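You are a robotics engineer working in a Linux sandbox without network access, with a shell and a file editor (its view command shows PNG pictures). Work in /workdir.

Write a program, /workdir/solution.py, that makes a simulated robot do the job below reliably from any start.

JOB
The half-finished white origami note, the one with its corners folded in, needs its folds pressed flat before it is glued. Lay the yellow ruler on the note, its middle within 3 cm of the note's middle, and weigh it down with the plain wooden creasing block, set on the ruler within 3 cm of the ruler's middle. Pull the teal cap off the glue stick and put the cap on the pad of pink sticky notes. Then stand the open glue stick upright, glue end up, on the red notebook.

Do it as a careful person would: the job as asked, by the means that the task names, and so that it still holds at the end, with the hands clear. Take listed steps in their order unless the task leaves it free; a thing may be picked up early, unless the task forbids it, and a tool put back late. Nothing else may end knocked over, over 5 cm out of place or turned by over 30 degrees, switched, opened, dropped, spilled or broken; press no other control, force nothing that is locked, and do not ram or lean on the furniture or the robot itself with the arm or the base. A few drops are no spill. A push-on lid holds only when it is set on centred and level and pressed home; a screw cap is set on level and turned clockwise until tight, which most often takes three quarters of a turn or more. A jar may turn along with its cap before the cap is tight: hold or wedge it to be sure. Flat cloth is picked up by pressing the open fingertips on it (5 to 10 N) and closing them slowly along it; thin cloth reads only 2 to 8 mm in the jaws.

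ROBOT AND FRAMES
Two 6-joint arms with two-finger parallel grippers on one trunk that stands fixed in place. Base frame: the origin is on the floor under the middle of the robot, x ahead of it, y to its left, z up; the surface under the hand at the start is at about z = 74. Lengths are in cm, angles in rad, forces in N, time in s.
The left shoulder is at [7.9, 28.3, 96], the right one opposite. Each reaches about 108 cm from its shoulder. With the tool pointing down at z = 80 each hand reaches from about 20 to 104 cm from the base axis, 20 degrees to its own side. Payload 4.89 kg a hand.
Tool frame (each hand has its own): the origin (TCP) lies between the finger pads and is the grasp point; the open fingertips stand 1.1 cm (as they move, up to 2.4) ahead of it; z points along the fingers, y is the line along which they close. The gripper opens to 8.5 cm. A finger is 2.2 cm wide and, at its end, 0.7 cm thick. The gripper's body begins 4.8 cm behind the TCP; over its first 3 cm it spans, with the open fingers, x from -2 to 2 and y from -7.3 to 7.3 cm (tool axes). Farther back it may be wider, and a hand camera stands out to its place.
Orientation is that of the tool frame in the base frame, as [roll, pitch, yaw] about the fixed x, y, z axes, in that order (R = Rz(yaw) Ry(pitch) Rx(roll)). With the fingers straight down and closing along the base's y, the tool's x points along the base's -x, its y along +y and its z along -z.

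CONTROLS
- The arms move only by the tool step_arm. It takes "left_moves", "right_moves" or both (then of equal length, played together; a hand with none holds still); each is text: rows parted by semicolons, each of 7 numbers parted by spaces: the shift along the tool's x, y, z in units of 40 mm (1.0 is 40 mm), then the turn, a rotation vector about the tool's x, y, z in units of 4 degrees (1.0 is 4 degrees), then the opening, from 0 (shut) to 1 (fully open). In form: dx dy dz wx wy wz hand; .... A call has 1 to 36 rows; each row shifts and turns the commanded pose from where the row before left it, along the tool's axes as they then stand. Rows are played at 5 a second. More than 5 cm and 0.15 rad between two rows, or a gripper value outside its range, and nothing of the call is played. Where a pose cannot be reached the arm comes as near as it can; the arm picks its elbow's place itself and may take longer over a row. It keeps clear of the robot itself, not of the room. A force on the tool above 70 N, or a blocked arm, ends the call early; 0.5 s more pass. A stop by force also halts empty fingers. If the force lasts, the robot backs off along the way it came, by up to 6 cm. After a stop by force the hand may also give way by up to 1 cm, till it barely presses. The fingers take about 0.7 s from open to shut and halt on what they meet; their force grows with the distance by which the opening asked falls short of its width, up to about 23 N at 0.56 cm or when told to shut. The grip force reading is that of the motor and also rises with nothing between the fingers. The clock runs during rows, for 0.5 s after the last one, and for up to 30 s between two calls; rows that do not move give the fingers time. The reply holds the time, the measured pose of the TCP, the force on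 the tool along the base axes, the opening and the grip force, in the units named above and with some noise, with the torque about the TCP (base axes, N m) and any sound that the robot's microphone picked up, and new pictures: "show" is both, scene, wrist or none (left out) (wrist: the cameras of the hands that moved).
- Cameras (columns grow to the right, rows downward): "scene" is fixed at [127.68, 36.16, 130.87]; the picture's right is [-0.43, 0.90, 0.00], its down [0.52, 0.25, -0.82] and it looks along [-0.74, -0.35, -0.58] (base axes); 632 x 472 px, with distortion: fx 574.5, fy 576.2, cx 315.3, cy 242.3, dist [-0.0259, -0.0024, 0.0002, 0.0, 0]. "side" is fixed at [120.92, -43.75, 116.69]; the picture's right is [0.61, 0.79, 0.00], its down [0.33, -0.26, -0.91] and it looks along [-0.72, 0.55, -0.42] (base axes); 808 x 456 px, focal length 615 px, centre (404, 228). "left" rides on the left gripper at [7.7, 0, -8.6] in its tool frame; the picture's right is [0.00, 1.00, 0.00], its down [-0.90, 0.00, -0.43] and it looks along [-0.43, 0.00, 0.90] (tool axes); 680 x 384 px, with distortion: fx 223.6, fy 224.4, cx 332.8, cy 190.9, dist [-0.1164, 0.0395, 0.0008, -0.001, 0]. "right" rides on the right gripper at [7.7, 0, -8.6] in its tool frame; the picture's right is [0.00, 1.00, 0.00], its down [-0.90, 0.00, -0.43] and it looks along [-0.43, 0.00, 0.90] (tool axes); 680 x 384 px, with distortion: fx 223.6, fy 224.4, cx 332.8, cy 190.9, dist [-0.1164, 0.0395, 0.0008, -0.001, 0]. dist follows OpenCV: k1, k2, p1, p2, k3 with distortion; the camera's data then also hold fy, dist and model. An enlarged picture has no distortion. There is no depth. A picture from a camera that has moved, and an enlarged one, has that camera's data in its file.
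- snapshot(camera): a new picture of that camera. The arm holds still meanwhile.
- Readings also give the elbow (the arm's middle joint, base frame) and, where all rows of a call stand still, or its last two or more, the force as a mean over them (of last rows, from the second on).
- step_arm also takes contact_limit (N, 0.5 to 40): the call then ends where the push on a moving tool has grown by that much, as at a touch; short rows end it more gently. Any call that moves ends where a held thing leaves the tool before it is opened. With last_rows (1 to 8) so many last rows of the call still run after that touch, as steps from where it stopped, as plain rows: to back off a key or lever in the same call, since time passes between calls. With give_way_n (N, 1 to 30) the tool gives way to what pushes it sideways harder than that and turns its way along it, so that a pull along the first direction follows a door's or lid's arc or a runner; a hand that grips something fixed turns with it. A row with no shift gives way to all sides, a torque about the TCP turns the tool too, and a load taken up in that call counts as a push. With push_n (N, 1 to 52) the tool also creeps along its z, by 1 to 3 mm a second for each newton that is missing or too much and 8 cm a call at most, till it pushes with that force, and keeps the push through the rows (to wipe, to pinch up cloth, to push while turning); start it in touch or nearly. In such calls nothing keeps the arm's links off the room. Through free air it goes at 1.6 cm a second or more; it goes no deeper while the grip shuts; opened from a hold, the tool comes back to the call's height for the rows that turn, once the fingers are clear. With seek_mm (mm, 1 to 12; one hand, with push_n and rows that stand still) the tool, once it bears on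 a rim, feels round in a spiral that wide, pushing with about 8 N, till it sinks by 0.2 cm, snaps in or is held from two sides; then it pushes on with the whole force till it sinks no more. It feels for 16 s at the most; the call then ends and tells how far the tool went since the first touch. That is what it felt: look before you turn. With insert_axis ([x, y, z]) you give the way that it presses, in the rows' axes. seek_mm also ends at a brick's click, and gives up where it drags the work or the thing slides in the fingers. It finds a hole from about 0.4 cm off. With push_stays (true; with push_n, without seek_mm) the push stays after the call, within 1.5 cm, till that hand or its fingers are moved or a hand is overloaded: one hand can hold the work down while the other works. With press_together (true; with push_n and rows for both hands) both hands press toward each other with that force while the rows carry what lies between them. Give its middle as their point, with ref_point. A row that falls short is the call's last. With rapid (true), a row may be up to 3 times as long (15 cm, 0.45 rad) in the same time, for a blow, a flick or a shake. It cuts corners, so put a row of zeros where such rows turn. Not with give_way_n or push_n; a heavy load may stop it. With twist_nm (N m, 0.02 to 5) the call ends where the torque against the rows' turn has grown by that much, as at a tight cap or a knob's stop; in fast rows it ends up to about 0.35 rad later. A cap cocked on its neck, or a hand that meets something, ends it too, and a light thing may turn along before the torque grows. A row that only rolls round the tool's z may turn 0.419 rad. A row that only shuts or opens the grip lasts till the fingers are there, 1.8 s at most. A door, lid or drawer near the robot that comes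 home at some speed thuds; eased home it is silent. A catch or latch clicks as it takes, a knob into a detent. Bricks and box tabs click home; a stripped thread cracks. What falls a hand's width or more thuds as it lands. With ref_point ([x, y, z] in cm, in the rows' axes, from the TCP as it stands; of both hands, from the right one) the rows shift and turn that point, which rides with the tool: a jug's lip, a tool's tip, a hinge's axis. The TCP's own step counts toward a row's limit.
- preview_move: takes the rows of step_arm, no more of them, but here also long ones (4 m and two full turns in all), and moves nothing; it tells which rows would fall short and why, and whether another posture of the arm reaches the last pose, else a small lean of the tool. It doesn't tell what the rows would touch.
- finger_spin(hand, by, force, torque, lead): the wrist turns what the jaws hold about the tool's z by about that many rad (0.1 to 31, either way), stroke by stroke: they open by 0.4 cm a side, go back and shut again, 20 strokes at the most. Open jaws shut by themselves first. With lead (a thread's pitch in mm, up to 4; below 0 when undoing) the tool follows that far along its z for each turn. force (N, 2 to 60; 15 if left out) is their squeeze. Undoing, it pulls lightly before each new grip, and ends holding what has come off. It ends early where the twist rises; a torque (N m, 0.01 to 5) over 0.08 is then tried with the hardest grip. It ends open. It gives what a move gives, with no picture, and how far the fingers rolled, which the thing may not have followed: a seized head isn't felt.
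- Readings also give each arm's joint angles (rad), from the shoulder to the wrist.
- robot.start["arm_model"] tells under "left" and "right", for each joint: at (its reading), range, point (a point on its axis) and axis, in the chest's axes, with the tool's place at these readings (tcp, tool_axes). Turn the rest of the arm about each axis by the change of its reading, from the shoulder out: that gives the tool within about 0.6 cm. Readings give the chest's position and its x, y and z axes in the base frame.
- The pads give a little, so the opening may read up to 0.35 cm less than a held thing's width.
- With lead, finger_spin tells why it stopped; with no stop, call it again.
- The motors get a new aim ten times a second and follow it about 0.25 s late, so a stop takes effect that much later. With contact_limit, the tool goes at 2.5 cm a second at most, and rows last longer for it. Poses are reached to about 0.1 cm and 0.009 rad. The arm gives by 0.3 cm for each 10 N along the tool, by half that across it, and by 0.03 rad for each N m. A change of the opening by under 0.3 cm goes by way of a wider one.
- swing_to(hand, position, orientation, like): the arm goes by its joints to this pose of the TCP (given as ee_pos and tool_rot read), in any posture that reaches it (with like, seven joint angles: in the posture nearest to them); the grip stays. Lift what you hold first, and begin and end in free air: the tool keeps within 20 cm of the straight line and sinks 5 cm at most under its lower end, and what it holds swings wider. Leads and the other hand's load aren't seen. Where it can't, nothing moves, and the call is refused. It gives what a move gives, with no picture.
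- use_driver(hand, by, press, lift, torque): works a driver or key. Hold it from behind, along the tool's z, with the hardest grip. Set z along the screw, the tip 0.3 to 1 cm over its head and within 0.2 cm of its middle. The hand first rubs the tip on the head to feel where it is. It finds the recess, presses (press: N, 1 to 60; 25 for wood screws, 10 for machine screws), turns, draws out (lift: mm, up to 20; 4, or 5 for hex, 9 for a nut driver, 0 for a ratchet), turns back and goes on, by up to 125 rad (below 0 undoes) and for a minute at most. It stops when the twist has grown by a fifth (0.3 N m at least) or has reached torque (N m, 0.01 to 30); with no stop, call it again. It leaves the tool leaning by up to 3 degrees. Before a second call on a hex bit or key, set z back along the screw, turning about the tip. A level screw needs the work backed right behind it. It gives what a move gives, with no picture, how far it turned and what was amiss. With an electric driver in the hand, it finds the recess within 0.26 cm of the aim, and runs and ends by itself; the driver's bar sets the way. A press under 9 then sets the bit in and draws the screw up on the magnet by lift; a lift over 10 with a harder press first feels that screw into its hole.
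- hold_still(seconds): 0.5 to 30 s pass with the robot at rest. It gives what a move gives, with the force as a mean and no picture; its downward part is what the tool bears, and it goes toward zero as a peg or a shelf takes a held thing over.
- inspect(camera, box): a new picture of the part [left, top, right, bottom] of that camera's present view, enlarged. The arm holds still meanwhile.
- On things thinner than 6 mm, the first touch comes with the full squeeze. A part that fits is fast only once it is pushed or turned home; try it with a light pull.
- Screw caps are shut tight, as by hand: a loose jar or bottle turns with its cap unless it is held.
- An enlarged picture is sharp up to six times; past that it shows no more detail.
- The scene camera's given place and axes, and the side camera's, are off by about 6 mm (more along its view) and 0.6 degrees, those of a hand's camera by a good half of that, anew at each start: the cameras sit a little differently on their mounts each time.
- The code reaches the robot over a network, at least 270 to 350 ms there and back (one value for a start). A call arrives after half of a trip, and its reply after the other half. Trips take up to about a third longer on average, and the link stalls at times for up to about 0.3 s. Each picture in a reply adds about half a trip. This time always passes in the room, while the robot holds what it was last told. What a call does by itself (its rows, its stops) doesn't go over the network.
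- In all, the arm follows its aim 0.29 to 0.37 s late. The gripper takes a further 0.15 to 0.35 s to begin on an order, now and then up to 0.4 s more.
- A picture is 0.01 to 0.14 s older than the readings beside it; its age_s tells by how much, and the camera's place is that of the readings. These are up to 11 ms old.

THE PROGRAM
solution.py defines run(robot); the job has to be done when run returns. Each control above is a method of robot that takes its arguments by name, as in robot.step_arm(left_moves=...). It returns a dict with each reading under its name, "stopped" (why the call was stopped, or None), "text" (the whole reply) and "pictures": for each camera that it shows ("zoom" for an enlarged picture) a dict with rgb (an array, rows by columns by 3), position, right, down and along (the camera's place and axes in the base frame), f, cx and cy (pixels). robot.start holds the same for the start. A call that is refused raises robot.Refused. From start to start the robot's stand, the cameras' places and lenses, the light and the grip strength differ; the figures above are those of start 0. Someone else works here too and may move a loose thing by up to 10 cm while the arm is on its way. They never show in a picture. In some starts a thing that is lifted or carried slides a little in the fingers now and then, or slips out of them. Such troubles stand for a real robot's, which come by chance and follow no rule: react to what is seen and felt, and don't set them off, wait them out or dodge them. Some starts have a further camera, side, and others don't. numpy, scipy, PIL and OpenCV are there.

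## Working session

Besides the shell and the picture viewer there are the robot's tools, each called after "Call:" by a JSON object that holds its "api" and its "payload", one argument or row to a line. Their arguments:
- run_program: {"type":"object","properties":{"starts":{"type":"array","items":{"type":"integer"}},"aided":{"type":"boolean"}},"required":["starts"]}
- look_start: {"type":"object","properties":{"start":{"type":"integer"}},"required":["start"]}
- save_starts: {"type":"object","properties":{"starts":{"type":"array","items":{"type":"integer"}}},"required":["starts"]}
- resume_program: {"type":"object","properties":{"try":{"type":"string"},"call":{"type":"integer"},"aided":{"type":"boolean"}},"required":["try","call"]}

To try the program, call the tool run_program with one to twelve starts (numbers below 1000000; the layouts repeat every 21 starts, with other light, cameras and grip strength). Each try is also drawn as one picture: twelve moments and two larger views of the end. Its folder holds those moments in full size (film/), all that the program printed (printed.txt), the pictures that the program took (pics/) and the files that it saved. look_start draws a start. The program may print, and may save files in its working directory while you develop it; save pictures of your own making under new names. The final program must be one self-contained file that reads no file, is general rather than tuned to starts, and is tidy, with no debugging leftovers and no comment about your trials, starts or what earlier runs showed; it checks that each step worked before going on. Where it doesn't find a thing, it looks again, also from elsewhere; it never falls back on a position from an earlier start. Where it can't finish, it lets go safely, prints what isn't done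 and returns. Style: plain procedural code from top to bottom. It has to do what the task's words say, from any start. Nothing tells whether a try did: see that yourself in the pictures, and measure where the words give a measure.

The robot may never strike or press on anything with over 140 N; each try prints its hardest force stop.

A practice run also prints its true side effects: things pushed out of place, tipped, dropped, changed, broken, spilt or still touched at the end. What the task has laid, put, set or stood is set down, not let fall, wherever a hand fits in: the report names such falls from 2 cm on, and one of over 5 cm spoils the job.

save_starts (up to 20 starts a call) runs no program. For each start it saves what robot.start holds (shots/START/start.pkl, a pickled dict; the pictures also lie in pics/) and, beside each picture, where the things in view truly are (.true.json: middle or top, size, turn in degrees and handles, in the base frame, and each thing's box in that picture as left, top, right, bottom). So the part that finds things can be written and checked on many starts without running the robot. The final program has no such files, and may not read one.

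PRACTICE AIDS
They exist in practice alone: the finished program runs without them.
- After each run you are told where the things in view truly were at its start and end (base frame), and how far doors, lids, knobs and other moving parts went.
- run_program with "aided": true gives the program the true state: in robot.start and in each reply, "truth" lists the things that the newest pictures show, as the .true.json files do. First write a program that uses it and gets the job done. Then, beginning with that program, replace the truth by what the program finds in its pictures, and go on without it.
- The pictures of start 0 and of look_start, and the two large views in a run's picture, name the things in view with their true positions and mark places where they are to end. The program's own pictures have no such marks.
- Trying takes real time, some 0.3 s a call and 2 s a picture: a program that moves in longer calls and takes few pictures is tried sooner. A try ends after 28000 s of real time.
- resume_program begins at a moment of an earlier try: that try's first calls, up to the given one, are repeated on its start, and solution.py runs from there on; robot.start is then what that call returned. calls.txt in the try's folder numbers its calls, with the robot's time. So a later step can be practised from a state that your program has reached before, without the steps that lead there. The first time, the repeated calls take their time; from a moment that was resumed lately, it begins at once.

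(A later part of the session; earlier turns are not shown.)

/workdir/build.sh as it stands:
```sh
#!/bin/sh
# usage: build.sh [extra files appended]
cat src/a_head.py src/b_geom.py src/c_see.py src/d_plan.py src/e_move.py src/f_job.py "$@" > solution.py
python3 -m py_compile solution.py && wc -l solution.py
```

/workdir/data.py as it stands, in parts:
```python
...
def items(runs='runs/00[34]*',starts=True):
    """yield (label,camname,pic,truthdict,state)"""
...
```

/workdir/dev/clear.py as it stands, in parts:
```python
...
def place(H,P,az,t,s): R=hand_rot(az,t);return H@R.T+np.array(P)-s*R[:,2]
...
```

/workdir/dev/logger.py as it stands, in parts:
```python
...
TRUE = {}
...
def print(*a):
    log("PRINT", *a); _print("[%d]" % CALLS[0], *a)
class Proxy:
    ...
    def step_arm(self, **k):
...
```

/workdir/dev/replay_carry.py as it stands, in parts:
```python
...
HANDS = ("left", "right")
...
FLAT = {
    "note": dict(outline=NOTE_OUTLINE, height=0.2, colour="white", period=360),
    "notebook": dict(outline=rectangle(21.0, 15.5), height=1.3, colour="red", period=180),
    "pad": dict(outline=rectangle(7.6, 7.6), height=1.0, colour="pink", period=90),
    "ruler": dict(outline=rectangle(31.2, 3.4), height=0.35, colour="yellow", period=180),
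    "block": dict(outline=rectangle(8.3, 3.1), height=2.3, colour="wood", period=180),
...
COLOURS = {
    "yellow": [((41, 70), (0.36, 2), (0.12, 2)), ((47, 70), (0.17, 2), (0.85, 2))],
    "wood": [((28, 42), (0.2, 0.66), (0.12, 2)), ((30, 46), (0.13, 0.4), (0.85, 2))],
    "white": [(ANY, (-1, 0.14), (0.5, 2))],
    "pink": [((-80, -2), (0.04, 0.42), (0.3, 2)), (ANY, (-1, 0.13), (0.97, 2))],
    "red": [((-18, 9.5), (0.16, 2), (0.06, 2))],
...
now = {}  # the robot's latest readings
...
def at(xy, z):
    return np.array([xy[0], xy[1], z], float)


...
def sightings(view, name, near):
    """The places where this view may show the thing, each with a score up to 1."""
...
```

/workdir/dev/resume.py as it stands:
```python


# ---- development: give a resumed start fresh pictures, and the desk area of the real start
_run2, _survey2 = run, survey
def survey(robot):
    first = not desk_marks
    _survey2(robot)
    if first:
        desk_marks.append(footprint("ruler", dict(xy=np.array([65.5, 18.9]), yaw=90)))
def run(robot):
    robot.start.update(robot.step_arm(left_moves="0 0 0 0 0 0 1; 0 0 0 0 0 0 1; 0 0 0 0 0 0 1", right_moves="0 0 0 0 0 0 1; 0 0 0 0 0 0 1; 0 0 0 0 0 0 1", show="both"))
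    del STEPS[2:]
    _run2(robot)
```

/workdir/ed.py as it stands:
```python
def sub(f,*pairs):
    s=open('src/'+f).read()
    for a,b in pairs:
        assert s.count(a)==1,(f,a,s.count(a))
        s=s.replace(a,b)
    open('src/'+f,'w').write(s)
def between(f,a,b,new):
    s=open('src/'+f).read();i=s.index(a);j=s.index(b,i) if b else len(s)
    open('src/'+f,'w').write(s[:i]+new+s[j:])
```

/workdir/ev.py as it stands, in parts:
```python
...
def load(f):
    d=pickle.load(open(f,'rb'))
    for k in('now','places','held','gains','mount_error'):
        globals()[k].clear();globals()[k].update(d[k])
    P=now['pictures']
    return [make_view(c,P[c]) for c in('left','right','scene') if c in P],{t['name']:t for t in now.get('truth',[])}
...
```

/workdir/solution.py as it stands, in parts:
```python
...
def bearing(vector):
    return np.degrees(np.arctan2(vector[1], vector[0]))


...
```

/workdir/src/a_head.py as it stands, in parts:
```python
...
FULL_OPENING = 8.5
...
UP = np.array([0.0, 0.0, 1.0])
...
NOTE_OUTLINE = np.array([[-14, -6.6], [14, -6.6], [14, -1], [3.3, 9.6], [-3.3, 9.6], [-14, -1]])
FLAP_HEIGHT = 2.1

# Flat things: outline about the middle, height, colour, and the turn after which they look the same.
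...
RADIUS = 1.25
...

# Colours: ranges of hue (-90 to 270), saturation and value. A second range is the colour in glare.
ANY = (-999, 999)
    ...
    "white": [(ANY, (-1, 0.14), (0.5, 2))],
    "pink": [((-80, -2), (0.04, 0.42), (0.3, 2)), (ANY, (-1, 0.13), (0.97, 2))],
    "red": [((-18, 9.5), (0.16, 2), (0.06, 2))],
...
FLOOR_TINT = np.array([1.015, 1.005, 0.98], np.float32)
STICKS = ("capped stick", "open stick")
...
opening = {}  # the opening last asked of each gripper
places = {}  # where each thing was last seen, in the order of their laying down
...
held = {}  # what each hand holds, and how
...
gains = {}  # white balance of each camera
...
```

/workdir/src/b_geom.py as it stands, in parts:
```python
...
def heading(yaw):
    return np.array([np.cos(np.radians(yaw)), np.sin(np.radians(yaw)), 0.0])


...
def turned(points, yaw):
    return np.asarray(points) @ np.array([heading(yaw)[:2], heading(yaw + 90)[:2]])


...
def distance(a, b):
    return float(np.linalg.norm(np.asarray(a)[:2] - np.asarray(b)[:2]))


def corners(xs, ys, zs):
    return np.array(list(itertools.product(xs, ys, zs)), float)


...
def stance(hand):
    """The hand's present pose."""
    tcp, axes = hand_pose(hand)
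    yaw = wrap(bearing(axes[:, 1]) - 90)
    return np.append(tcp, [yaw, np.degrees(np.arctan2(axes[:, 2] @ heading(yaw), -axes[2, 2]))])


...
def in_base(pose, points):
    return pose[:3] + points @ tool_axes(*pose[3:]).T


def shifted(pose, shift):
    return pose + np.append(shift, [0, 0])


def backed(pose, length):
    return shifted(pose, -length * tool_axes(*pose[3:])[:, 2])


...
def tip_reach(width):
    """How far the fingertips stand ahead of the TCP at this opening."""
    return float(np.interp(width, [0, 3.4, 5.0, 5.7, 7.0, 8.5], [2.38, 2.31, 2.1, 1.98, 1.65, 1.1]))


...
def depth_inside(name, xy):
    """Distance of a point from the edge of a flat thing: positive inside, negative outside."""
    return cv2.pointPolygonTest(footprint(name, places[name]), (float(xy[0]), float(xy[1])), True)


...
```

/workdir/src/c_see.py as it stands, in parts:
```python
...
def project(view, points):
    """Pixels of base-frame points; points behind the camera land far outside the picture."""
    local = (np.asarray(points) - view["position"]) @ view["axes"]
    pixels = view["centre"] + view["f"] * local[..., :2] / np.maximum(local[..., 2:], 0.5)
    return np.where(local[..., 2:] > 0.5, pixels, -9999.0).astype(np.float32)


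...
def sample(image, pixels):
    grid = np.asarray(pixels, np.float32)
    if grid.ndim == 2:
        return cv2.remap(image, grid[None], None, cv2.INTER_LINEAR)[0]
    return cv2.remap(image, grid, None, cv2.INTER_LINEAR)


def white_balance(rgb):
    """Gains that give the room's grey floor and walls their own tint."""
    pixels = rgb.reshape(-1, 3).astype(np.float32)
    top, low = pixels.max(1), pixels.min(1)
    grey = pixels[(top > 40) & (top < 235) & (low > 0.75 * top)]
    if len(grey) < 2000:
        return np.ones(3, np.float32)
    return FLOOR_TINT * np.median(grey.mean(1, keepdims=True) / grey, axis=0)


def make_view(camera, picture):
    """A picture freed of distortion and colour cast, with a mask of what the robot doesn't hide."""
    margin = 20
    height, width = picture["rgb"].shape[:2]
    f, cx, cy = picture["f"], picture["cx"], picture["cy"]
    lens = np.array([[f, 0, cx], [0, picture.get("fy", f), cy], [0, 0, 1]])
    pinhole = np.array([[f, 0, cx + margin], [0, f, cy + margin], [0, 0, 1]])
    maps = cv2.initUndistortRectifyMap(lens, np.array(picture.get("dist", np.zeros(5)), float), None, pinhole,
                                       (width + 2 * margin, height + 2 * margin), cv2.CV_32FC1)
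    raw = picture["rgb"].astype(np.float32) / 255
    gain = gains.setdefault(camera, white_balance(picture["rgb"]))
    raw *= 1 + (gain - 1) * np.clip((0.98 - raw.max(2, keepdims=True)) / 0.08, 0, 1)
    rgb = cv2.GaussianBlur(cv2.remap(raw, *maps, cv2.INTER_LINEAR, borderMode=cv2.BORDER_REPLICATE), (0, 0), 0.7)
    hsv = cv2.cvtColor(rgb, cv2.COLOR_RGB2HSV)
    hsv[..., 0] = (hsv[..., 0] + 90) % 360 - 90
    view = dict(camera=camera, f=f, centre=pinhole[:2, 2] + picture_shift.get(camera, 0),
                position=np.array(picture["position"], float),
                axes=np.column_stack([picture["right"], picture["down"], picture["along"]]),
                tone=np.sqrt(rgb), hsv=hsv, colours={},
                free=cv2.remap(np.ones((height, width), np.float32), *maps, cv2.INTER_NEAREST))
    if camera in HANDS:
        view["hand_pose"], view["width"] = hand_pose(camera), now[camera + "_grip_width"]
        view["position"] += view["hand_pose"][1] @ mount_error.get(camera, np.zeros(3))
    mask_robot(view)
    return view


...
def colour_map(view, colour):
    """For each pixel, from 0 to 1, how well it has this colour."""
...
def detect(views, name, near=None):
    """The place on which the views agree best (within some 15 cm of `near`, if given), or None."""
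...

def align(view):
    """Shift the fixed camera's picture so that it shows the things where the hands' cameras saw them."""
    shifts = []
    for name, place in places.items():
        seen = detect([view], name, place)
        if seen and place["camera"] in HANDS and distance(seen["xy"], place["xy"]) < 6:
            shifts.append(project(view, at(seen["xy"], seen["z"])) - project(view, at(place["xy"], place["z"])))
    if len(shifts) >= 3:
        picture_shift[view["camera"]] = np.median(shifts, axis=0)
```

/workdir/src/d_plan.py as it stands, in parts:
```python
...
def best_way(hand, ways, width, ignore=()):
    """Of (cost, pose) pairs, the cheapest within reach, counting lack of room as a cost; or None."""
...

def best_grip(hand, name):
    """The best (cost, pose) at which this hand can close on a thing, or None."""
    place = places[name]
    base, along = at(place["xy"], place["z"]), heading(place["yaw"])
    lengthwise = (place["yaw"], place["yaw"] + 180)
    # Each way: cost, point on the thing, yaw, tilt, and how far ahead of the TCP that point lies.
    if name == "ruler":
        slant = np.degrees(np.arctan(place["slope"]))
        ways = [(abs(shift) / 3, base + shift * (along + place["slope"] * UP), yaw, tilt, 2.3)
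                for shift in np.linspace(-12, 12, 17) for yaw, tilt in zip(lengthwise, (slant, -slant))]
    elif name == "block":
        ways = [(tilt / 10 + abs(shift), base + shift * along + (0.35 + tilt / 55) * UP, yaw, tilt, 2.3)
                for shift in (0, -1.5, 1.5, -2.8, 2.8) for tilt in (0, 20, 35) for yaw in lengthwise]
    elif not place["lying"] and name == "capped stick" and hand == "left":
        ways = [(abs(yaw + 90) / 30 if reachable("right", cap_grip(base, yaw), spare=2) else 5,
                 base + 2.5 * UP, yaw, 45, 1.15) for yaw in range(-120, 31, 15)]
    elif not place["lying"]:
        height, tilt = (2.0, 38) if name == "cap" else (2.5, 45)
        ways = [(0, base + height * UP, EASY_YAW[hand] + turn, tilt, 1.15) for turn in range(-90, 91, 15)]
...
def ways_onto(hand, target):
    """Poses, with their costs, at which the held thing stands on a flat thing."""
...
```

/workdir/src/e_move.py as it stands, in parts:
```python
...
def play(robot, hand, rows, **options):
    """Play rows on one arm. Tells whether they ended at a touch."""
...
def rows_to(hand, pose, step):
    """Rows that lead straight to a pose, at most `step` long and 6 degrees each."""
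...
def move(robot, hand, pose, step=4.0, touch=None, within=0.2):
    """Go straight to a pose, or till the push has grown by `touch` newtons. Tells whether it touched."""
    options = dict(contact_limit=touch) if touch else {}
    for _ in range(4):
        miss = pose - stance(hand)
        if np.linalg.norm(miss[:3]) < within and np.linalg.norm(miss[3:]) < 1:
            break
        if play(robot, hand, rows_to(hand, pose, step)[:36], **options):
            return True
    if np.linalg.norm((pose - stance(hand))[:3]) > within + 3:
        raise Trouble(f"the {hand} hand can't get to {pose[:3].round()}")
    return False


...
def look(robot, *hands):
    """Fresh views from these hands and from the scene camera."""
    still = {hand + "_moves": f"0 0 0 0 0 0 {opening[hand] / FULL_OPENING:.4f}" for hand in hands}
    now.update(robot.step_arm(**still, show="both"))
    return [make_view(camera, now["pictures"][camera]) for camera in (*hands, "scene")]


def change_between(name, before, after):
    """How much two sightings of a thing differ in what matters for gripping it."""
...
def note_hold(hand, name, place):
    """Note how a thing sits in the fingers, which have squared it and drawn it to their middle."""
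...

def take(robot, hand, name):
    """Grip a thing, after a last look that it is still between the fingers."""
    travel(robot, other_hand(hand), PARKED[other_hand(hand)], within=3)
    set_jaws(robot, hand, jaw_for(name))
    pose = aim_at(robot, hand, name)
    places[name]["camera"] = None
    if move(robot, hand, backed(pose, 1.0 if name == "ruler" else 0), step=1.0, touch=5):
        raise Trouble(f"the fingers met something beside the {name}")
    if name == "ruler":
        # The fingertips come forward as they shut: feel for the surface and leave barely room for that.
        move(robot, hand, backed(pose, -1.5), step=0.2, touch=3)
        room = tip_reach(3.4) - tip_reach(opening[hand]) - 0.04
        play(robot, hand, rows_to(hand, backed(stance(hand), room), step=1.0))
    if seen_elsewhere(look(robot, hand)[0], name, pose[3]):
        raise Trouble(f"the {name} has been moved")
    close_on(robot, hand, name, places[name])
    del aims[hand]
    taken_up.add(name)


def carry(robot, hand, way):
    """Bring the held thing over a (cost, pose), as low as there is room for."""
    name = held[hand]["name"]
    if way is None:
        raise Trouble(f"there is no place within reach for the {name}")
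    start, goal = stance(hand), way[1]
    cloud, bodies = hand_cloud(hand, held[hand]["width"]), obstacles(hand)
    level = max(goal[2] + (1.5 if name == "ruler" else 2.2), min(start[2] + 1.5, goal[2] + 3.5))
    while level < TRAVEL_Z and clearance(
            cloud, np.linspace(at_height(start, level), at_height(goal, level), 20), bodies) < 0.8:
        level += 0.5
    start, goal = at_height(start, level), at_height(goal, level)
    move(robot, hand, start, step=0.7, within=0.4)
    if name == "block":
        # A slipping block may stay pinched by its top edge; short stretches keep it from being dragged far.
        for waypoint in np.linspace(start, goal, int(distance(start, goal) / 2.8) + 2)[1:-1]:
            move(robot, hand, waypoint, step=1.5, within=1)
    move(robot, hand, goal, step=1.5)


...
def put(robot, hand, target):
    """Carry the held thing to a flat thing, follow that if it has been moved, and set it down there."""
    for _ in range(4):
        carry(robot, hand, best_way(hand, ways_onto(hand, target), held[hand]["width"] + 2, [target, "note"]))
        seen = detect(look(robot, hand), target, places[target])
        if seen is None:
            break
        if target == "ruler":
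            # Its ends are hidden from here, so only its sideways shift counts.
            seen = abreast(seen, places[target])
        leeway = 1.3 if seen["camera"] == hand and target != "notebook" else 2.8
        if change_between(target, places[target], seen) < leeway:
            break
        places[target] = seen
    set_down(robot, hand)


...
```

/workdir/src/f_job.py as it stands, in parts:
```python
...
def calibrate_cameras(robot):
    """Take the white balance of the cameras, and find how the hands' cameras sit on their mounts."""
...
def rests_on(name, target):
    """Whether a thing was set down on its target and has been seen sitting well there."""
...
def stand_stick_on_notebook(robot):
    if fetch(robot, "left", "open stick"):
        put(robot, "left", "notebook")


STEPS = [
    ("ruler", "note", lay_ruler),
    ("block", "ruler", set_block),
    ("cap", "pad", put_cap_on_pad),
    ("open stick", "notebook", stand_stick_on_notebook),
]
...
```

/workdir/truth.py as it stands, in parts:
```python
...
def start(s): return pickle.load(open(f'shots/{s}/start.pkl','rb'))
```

```bash
cd /workdir && grep -n "^def " src/b_geom.py | tr '\n' ' ' && grep -n "def depth_inside" -A6 src/b_geom.py && cat > /tmp/e.py <<'EOF'
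from ed import *
sub("a_head.py", ('''FLAP_HEIGHT = 2.1
''', '''FLAP_CORNER = (3.3, -1)  # the free corner of a folded-in flap, in the note's axes; the other is its mirror image
FLAP_HEIGHT = 2.1
'''))
sub("c_see.py", ('''    pixels = rgb.reshape(-1, 3).astype(np.float32)
    top, low = pixels.max(1), pixels.min(1)
    grey = pixels[(top > 40) & (top < 235) & (low > 0.75 * top)]
    if len(grey) < 2000:
        return np.ones(3, np.float32)
    return FLOOR_TINT * np.median(grey.mean(1, keepdims=True) / grey, axis=0)
''', '''    pixels = rgb.reshape(-1, 3).astype(np.float32) + 0.5
    pixels = pixels[(pixels.max(1) > 40) & (pixels.max(1) < 235)]
    # Beside the warm desk they are the bluest part of the picture, whatever its cast.
    blueness = pixels[:, 2] / pixels[:, 0]
    grey = pixels[blueness >= np.percentile(blueness, 75)]
    for _ in range(3):
        gain = np.median(grey.mean(1, keepdims=True) / grey, axis=0)
        grey = pixels[(pixels * gain).min(1) > 0.75 * (pixels * gain).max(1)]
    return FLOOR_TINT * gain
'''),
('''    gain = gains.setdefault(camera, white_balance(picture["rgb"]))
    raw *= 1 + (gain - 1) * np.clip((0.98 - raw.max(2, keepdims=True)) / 0.08, 0, 1)
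''', '''    if camera not in gains:
        gains[camera] = white_balance(picture["rgb"])
    burnt_out = np.clip((raw - 0.92) / 0.06, 0, 1)
    raw *= gains[camera]
    raw = np.minimum(raw + burnt_out * (raw.max(2, keepdims=True) - raw), 1)
'''),
('''def align(view):''', '''def sag_in_fingers(view):
    """How far an upright stick has slid down in the hand whose view this is, by where its teal foot shows."""
    pose, sags = stance(view["camera"]), np.arange(-1, 6, 0.2)
    front = in_base(pose, held[view["camera"]]["base"]) - RADIUS * heading(pose[3])
    patch = corners((0,), (-0.6, 0, 0.6), (0.1, 0.3, 0.5, 0.7, 0.9)) @ np.array([UP, heading(pose[3] + 90), UP])
    teal = sample(colour_map(view, "teal"), project(view, front + patch - sags[:, None, None] * UP)).mean(1)
    return sags[np.argmax(teal)] if teal.max() > 0.3 else 0


def align(view):'''))
sub("d_plan.py", ('''def best_grip(hand, name):''', '''def paper_risk(point, yaw):
    """The cost of shutting the fingertips here: they may catch the note, above all by its flaps."""
    risk = 0
    for side in (-2.4, 2.4):
        xy = (point + side * heading(yaw + 90))[:2]
        x, y = turned(xy - places["note"]["xy"], -places["note"]["yaw"])
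        if depth_inside("note", xy) > -1.5:
            risk += 5 if abs(x) > FLAP_CORNER[0] - 1.5 and y > FLAP_CORNER[1] - 1 else 1
    return risk


def best_grip(hand, name):'''),
('''        ways = [(abs(shift) / 3, base + shift * (along + place["slope"] * UP), yaw, tilt, 2.3)
                for shift in np.linspace(-12, 12, 17) for yaw, tilt in zip(lengthwise, (slant, -slant))]
''', '''        points = {shift: base + shift * (along + place["slope"] * UP) for shift in np.linspace(-12, 12, 17)}
        ways = [(abs(shift) / 3 + paper_risk(point, yaw), point, yaw, tilt, 2.3)
                for shift, point in points.items() for yaw, tilt in zip(lengthwise, (slant, -slant))]
'''))
sub("e_move.py", ('''        # The fingertips come forward as they shut: feel for the surface and leave barely room for that.
        move(robot, hand, backed(pose, -1.5), step=0.2, touch=3)
        room = tip_reach(3.4) - tip_reach(opening[hand]) - 0.04
        play(robot, hand, rows_to(hand, backed(stance(hand), room), step=1.0))
''', '''        skim_surface(robot, hand, backed(pose, -1.5))
'''),
('''def take(robot, hand, name):''', '''def skim_surface(robot, hand, deepest):
    """Feel for the surface, and back off by just as much as the fingertips come forward when they shut."""
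    move(robot, hand, deepest, step=0.2, touch=3)
    rise = tip_reach(3.4) - tip_reach(opening[hand]) - 0.02
    height = stance(hand)[2] + rise
    for _ in range(4):
        play(robot, hand, [[0, 0, -rise / 4, 0, 0, 0, opening[hand] / FULL_OPENING]])
        if abs(height - stance(hand)[2]) < 0.06:
            break
        rise = np.copysign(0.06, height - stance(hand)[2])


def take(robot, hand, name):'''),
('''    if name == "block":
        # A slipping block may stay pinched by its top edge; short stretches keep it from being dragged far.
        for waypoint in np.linspace(start, goal, int(distance(start, goal) / 2.8) + 2)[1:-1]:
            move(robot, hand, waypoint, step=1.5, within=1)
    move(robot, hand, goal, step=1.5)
''', '''    upright_stick = name in STICKS and not places[name]["lying"]
    if name == "block" or upright_stick:
        # These may slide down and stay in the fingers; short stretches keep them from pushing anything far.
        for waypoint in np.linspace(start, goal, int(distance(start, goal) / 2.8) + 2)[:-1]:
            move(robot, hand, waypoint, step=1.5, within=1)
            sag = sag_in_fingers(look(robot, hand)[0]) if upright_stick else 0
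            if sag > 1:
                foot = in_base(stance(hand), held[hand]["base"])
                note_hold(hand, name, dict(places[name], xy=foot[:2], z=foot[2] - sag))
                return carry(robot, hand, (way[0], shifted(way[1], sag * UP)))
    move(robot, hand, goal, step=1.5)
'''),
('''    for _ in range(4):
        carry(robot, hand, best_way(hand, ways_onto(hand, target)''', '''    for _ in range(3):
        carry(robot, hand, best_way(hand, ways_onto(hand, target)'''),
('''        if change_between(target, places[target], seen) < leeway:''', '''        if distance(places[target]["xy"], seen["xy"]) < leeway:'''))
EOF
PYTHONPATH=. python3 /tmp/e.py && grep -n "def corners" -A4 src/b_geom.py && ./build.sh && cat > wb.py <<'EOF'
import glob,numpy as np,sys
from PIL import Image
sys.path.insert(0,'dev')
import solution as S, final_v4 as O
np.set_printoptions(precision=2,suppress=True)
starts={}
for d in sorted(glob.glob('runs/*')):
    n=int(d.split('start')[1])
    if glob.glob(d+'/pics/000_left.png') and n not in starts: starts[n]=d
rows=[];syn=[]
for n,d in starts.items():
    for c in ('left','right','scene'):
        rgb=np.array(Image.open(d+'/pics/000_%s.png'%c).convert('RGB'))
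        g1,g2=O.white_balance(rgb),S.white_balance(rgb)
        rows.append((np.abs(g1-g2).max(),n,c,g1,g2))
        for cast in ([1.3,.95,.72],[.75,1,1.35],[.9,1.2,.9],[1.1,.8,1.1]):
            g=S.white_balance(np.clip(rgb*g2*np.array(cast),0,255).astype(np.uint8))*cast
            syn.append((np.abs(g/g.mean()-1).max(),n,c,cast))
for R in (rows,syn):
    R.sort(key=lambda r:-r[0])
    for r in R[:5]: print('%.3f'%r[0],*r[1:])
EOF
python3 wb.py
```

```text
5:def heading(yaw): 9:def bearing(vector): 13:def wrap(angle, period=360): 17:def turned(points, yaw): 21:def at(xy, z): 25:def distance(a, b): 29:def corners(xs, ys, zs): 33:def tool_axes(yaw, tilt=0.0): 40:def other_hand(hand): 44:def hand_pose(hand): 48:def stance(hand): 55:def pose_for(point, yaw, tilt, offset): 60:def in_base(pose, points): 64:def shifted(pose, shift): 68:def backed(pose, length): 72:def at_height(pose, z): 76:def tip_reach(width): 81:def gripper_parts(width): 91:def wrist_parts(): 97:def footprint(name, place): 101:def body_parts(name, place): 115:def foot_and_axis(name, place): 122:def depth_inside(name, xy): 127:def abreast(place, other): 133:def laid_before(name): 137:def support_z(name, xy): 143:def settled(name, place): 155:def arm_chain(hand, joints): 122:def depth_inside(name, xy):
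123-    """Distance of a point from the edge of a flat thing: positive inside, negative outside."""
124-    return cv2.pointPolygonTest(footprint(name, places[name]), (float(xy[0]), float(xy[1])), True)
125-
126-
127-def abreast(place, other):
128-    """The place slid along its own length till it is level with the other."""
29:def corners(xs, ys, zs):
30-    return np.array(list(itertools.product(xs, ys, zs)), float)
31-
32-
33-def tool_axes(yaw, tilt=0.0):
1186 solution.py
0.309 74 left [1. 1. 1.] [0.78 1.07 1.31]
0.104 45 scene [0.92 1.01 1.08] [0.86 1.01 1.19]
0.016 22 right [0.92 1.02 1.08] [0.9  1.03 1.09]
0.008 29 scene [1.12 1.02 0.89] [1.13 1.02 0.89]
0.006 49 left [0.91 1.02 1.1 ] [0.9  1.02 1.11]
0.012 1501 scene [1.3, 0.95, 0.72]
0.010 1501 scene [0.75, 1, 1.35]
0.010 59 right [1.3, 0.95, 0.72]
0.009 40 right [1.3, 0.95, 0.72]
0.009 1501 scene [0.9, 1.2, 0.9]
```

```bash
cd /workdir && cat > /tmp/e.py <<'EOF'
from ed import *
between("c_see.py", "    front = in_base(pose, held", "    return sags[np.argmax", '''    facing = np.array([heading(pose[3]), heading(pose[3] + 90), UP])
    patch = in_base(pose, held[view["camera"]]["base"]) \\
        + corners((-RADIUS,), (-0.6, 0, 0.6), np.linspace(0.1, 0.9, 5)) @ facing
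    teal = sample(colour_map(view, "teal"), project(view, patch - sags[:, None, None] * UP)).mean(1)
''')
EOF
PYTHONPATH=. python3 /tmp/e.py && ./build.sh && cp solution.py dev/cur.py && nproc && cat > cmp.py <<'EOF'
import os; os.environ['OMP_NUM_THREADS']='1'; os.environ['OPENBLAS_NUM_THREADS']='1'
import sys,glob,pickle,numpy as np,random,cv2,multiprocessing as mp,copy
cv2.setNumThreads(1)
sys.path.insert(0,'dev')
import cur as N, final_v4 as O
TN={'ruler':'ruler','note':'folded note','block':'creasing block','pad':'sticky notes','notebook':'notebook','capped stick':'glue stick','open stick':'glue stick','cap':'glue stick cap'}
def job(f):
    d=pickle.load(open(f,'rb')); out=[]
    P=d['now']['pictures']; T={t['name']:t for t in d['now'].get('truth',[])}
    if not T or not d['places'] or d['held'] or 'left' not in P or 'right' not in P: return out
    for tag,S,cast in (('old',O,None),('new',N,None),('red',N,[1.3,.95,.75]),('blue',N,[.8,1,1.25])):
        for k in('now','places','held','gains','mount_error'):
            getattr(S,k).clear(); getattr(S,k).update(copy.deepcopy(d[k]))
        for p in S.places.values(): p.setdefault('slope',0)
        views=[]
        for c in('left','right','scene'):
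            p=dict(P[c])
            if cast:
                g=S.gains[c]; x=p['rgb'].astype(np.float32)
                p['rgb']=np.clip(x*np.where(x.min(2,keepdims=True)>245,1,g*np.array(cast)),0,255).astype(np.uint8); S.gains[c]=(1/np.array(cast)).astype(np.float32)
            views.append(S.make_view(c,p))
        for n in list(S.places):
            t=T.get(TN[n])
            if not t: continue
            c=np.array(t['centre'][:2],float)
            if n=='note' and 'corners' in t:
                k=np.array(t['corners']); c+=.53*S.heading(S.bearing(k[1]-k[0])+90)[:2]
            near=S.places[n]
            if S.distance(near['xy'],c)>12: continue
            p=S.detect(views,n,near)
            out.append((tag,n,S.distance(p['xy'],c) if p else 99,p['backing'] if p else 0,f))
    return out
if __name__=='__main__':
    fs=[]
    random.seed(1)
    for r in sorted(glob.glob('runs/01[49]_*')+glob.glob('runs/02[06]_*')):
        c=[f for f in sorted(glob.glob(r+'/look*.pkl')) if os.path.getsize(f)>2.2e6][1:]
        fs+=random.sample(c,min(2,len(c)))
    with mp.Pool() as p: R=[x for r in p.map(job,fs,1) for x in r]
    pickle.dump(R,open('/tmp/cmp.pkl','wb'))
    for n in TN:
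        print('%-13s'%n,*['%s n%d med %.2f max %.2f b %.2f/%.2f |'%(tag,len(e),np.median(e[:,0]),e[:,0].max(),np.median(e[:,1]),e[:,1].min()) for tag in('old','new','red','blue') for e in [np.array([r[2:4] for r in R if r[0]==tag and r[1]==n])] if len(e)])
EOF
timeout 560 python3 cmp.py
```

```text
1187 solution.py
2
```

```bash
cd /workdir && ls -la /tmp/cmp.pkl 2>&1; pkill -f cmp.py; sed -i 's/random.sample(c,min(2,len(c)))/random.sample(c,min(1,len(c)))/' cmp.py && (nohup python3 cmp.py > cmp.out 2>&1 &) ; sleep 570; cat cmp.out; pgrep -f cmp.py | wc -l
```

```text
ls: cannot access '/tmp/cmp.pkl': No such file or directory
ruler         old n14 med 0.32 max 0.66 b 1.43/1.09 | new n14 med 0.33 max 0.63 b 1.49/1.08 | red n14 med 0.32 max 0.63 b 1.29/0.81 | blue n14 med 0.33 max 0.75 b 1.33/0.88 |
note          old n15 med 0.19 max 0.38 b 1.81/1.35 | new n15 med 0.22 max 0.48 b 1.82/1.26 | red n15 med 0.16 max 0.45 b 1.66/1.38 | blue n15 med 0.17 max 0.53 b 1.82/1.41 |
block         old n15 med 0.26 max 1.07 b 1.34/0.83 | new n15 med 0.27 max 1.23 b 1.33/0.66 | red n15 med 0.31 max 99.00 b 0.55/0.00 | blue n15 med 0.28 max 1.23 b 1.26/0.58 |
pad           old n15 med 0.20 max 0.63 b 1.72/0.55 | new n15 med 0.23 max 26.40 b 1.67/0.29 | red n15 med 0.23 max 99.00 b 1.60/0.00 | blue n15 med 0.21 max 0.50 b 1.74/1.05 |
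notebook      old n15 med 0.34 max 1.05 b 1.81/1.61 | new n15 med 0.34 max 1.05 b 1.81/1.61 | red n15 med 0.34 max 1.04 b 1.81/1.56 | blue n15 med 0.34 max 1.05 b 1.80/1.60 |
capped stick  old n9 med 0.36 max 0.63 b 1.31/0.78 | new n9 med 0.36 max 0.63 b 1.32/0.78 | red n9 med 0.37 max 0.64 b 1.31/0.78 | blue n9 med 0.37 max 0.64 b 1.32/0.78 |
open stick    old n6 med 0.30 max 0.50 b 1.60/1.17 | new n6 med 0.30 max 0.50 b 1.60/1.17 | red n6 med 0.30 max 0.50 b 1.60/1.18 | blue n6 med 0.30 max 0.50 b 1.60/1.18 |
cap           old n6 med 0.44 max 0.59 b 1.14/0.89 | new n6 med 0.44 max 0.58 b 1.14/0.89 | red n6 med 0.44 max 0.58 b 1.12/0.88 | blue n6 med 0.34 max 0.58 b 1.12/0.89 |
0
```

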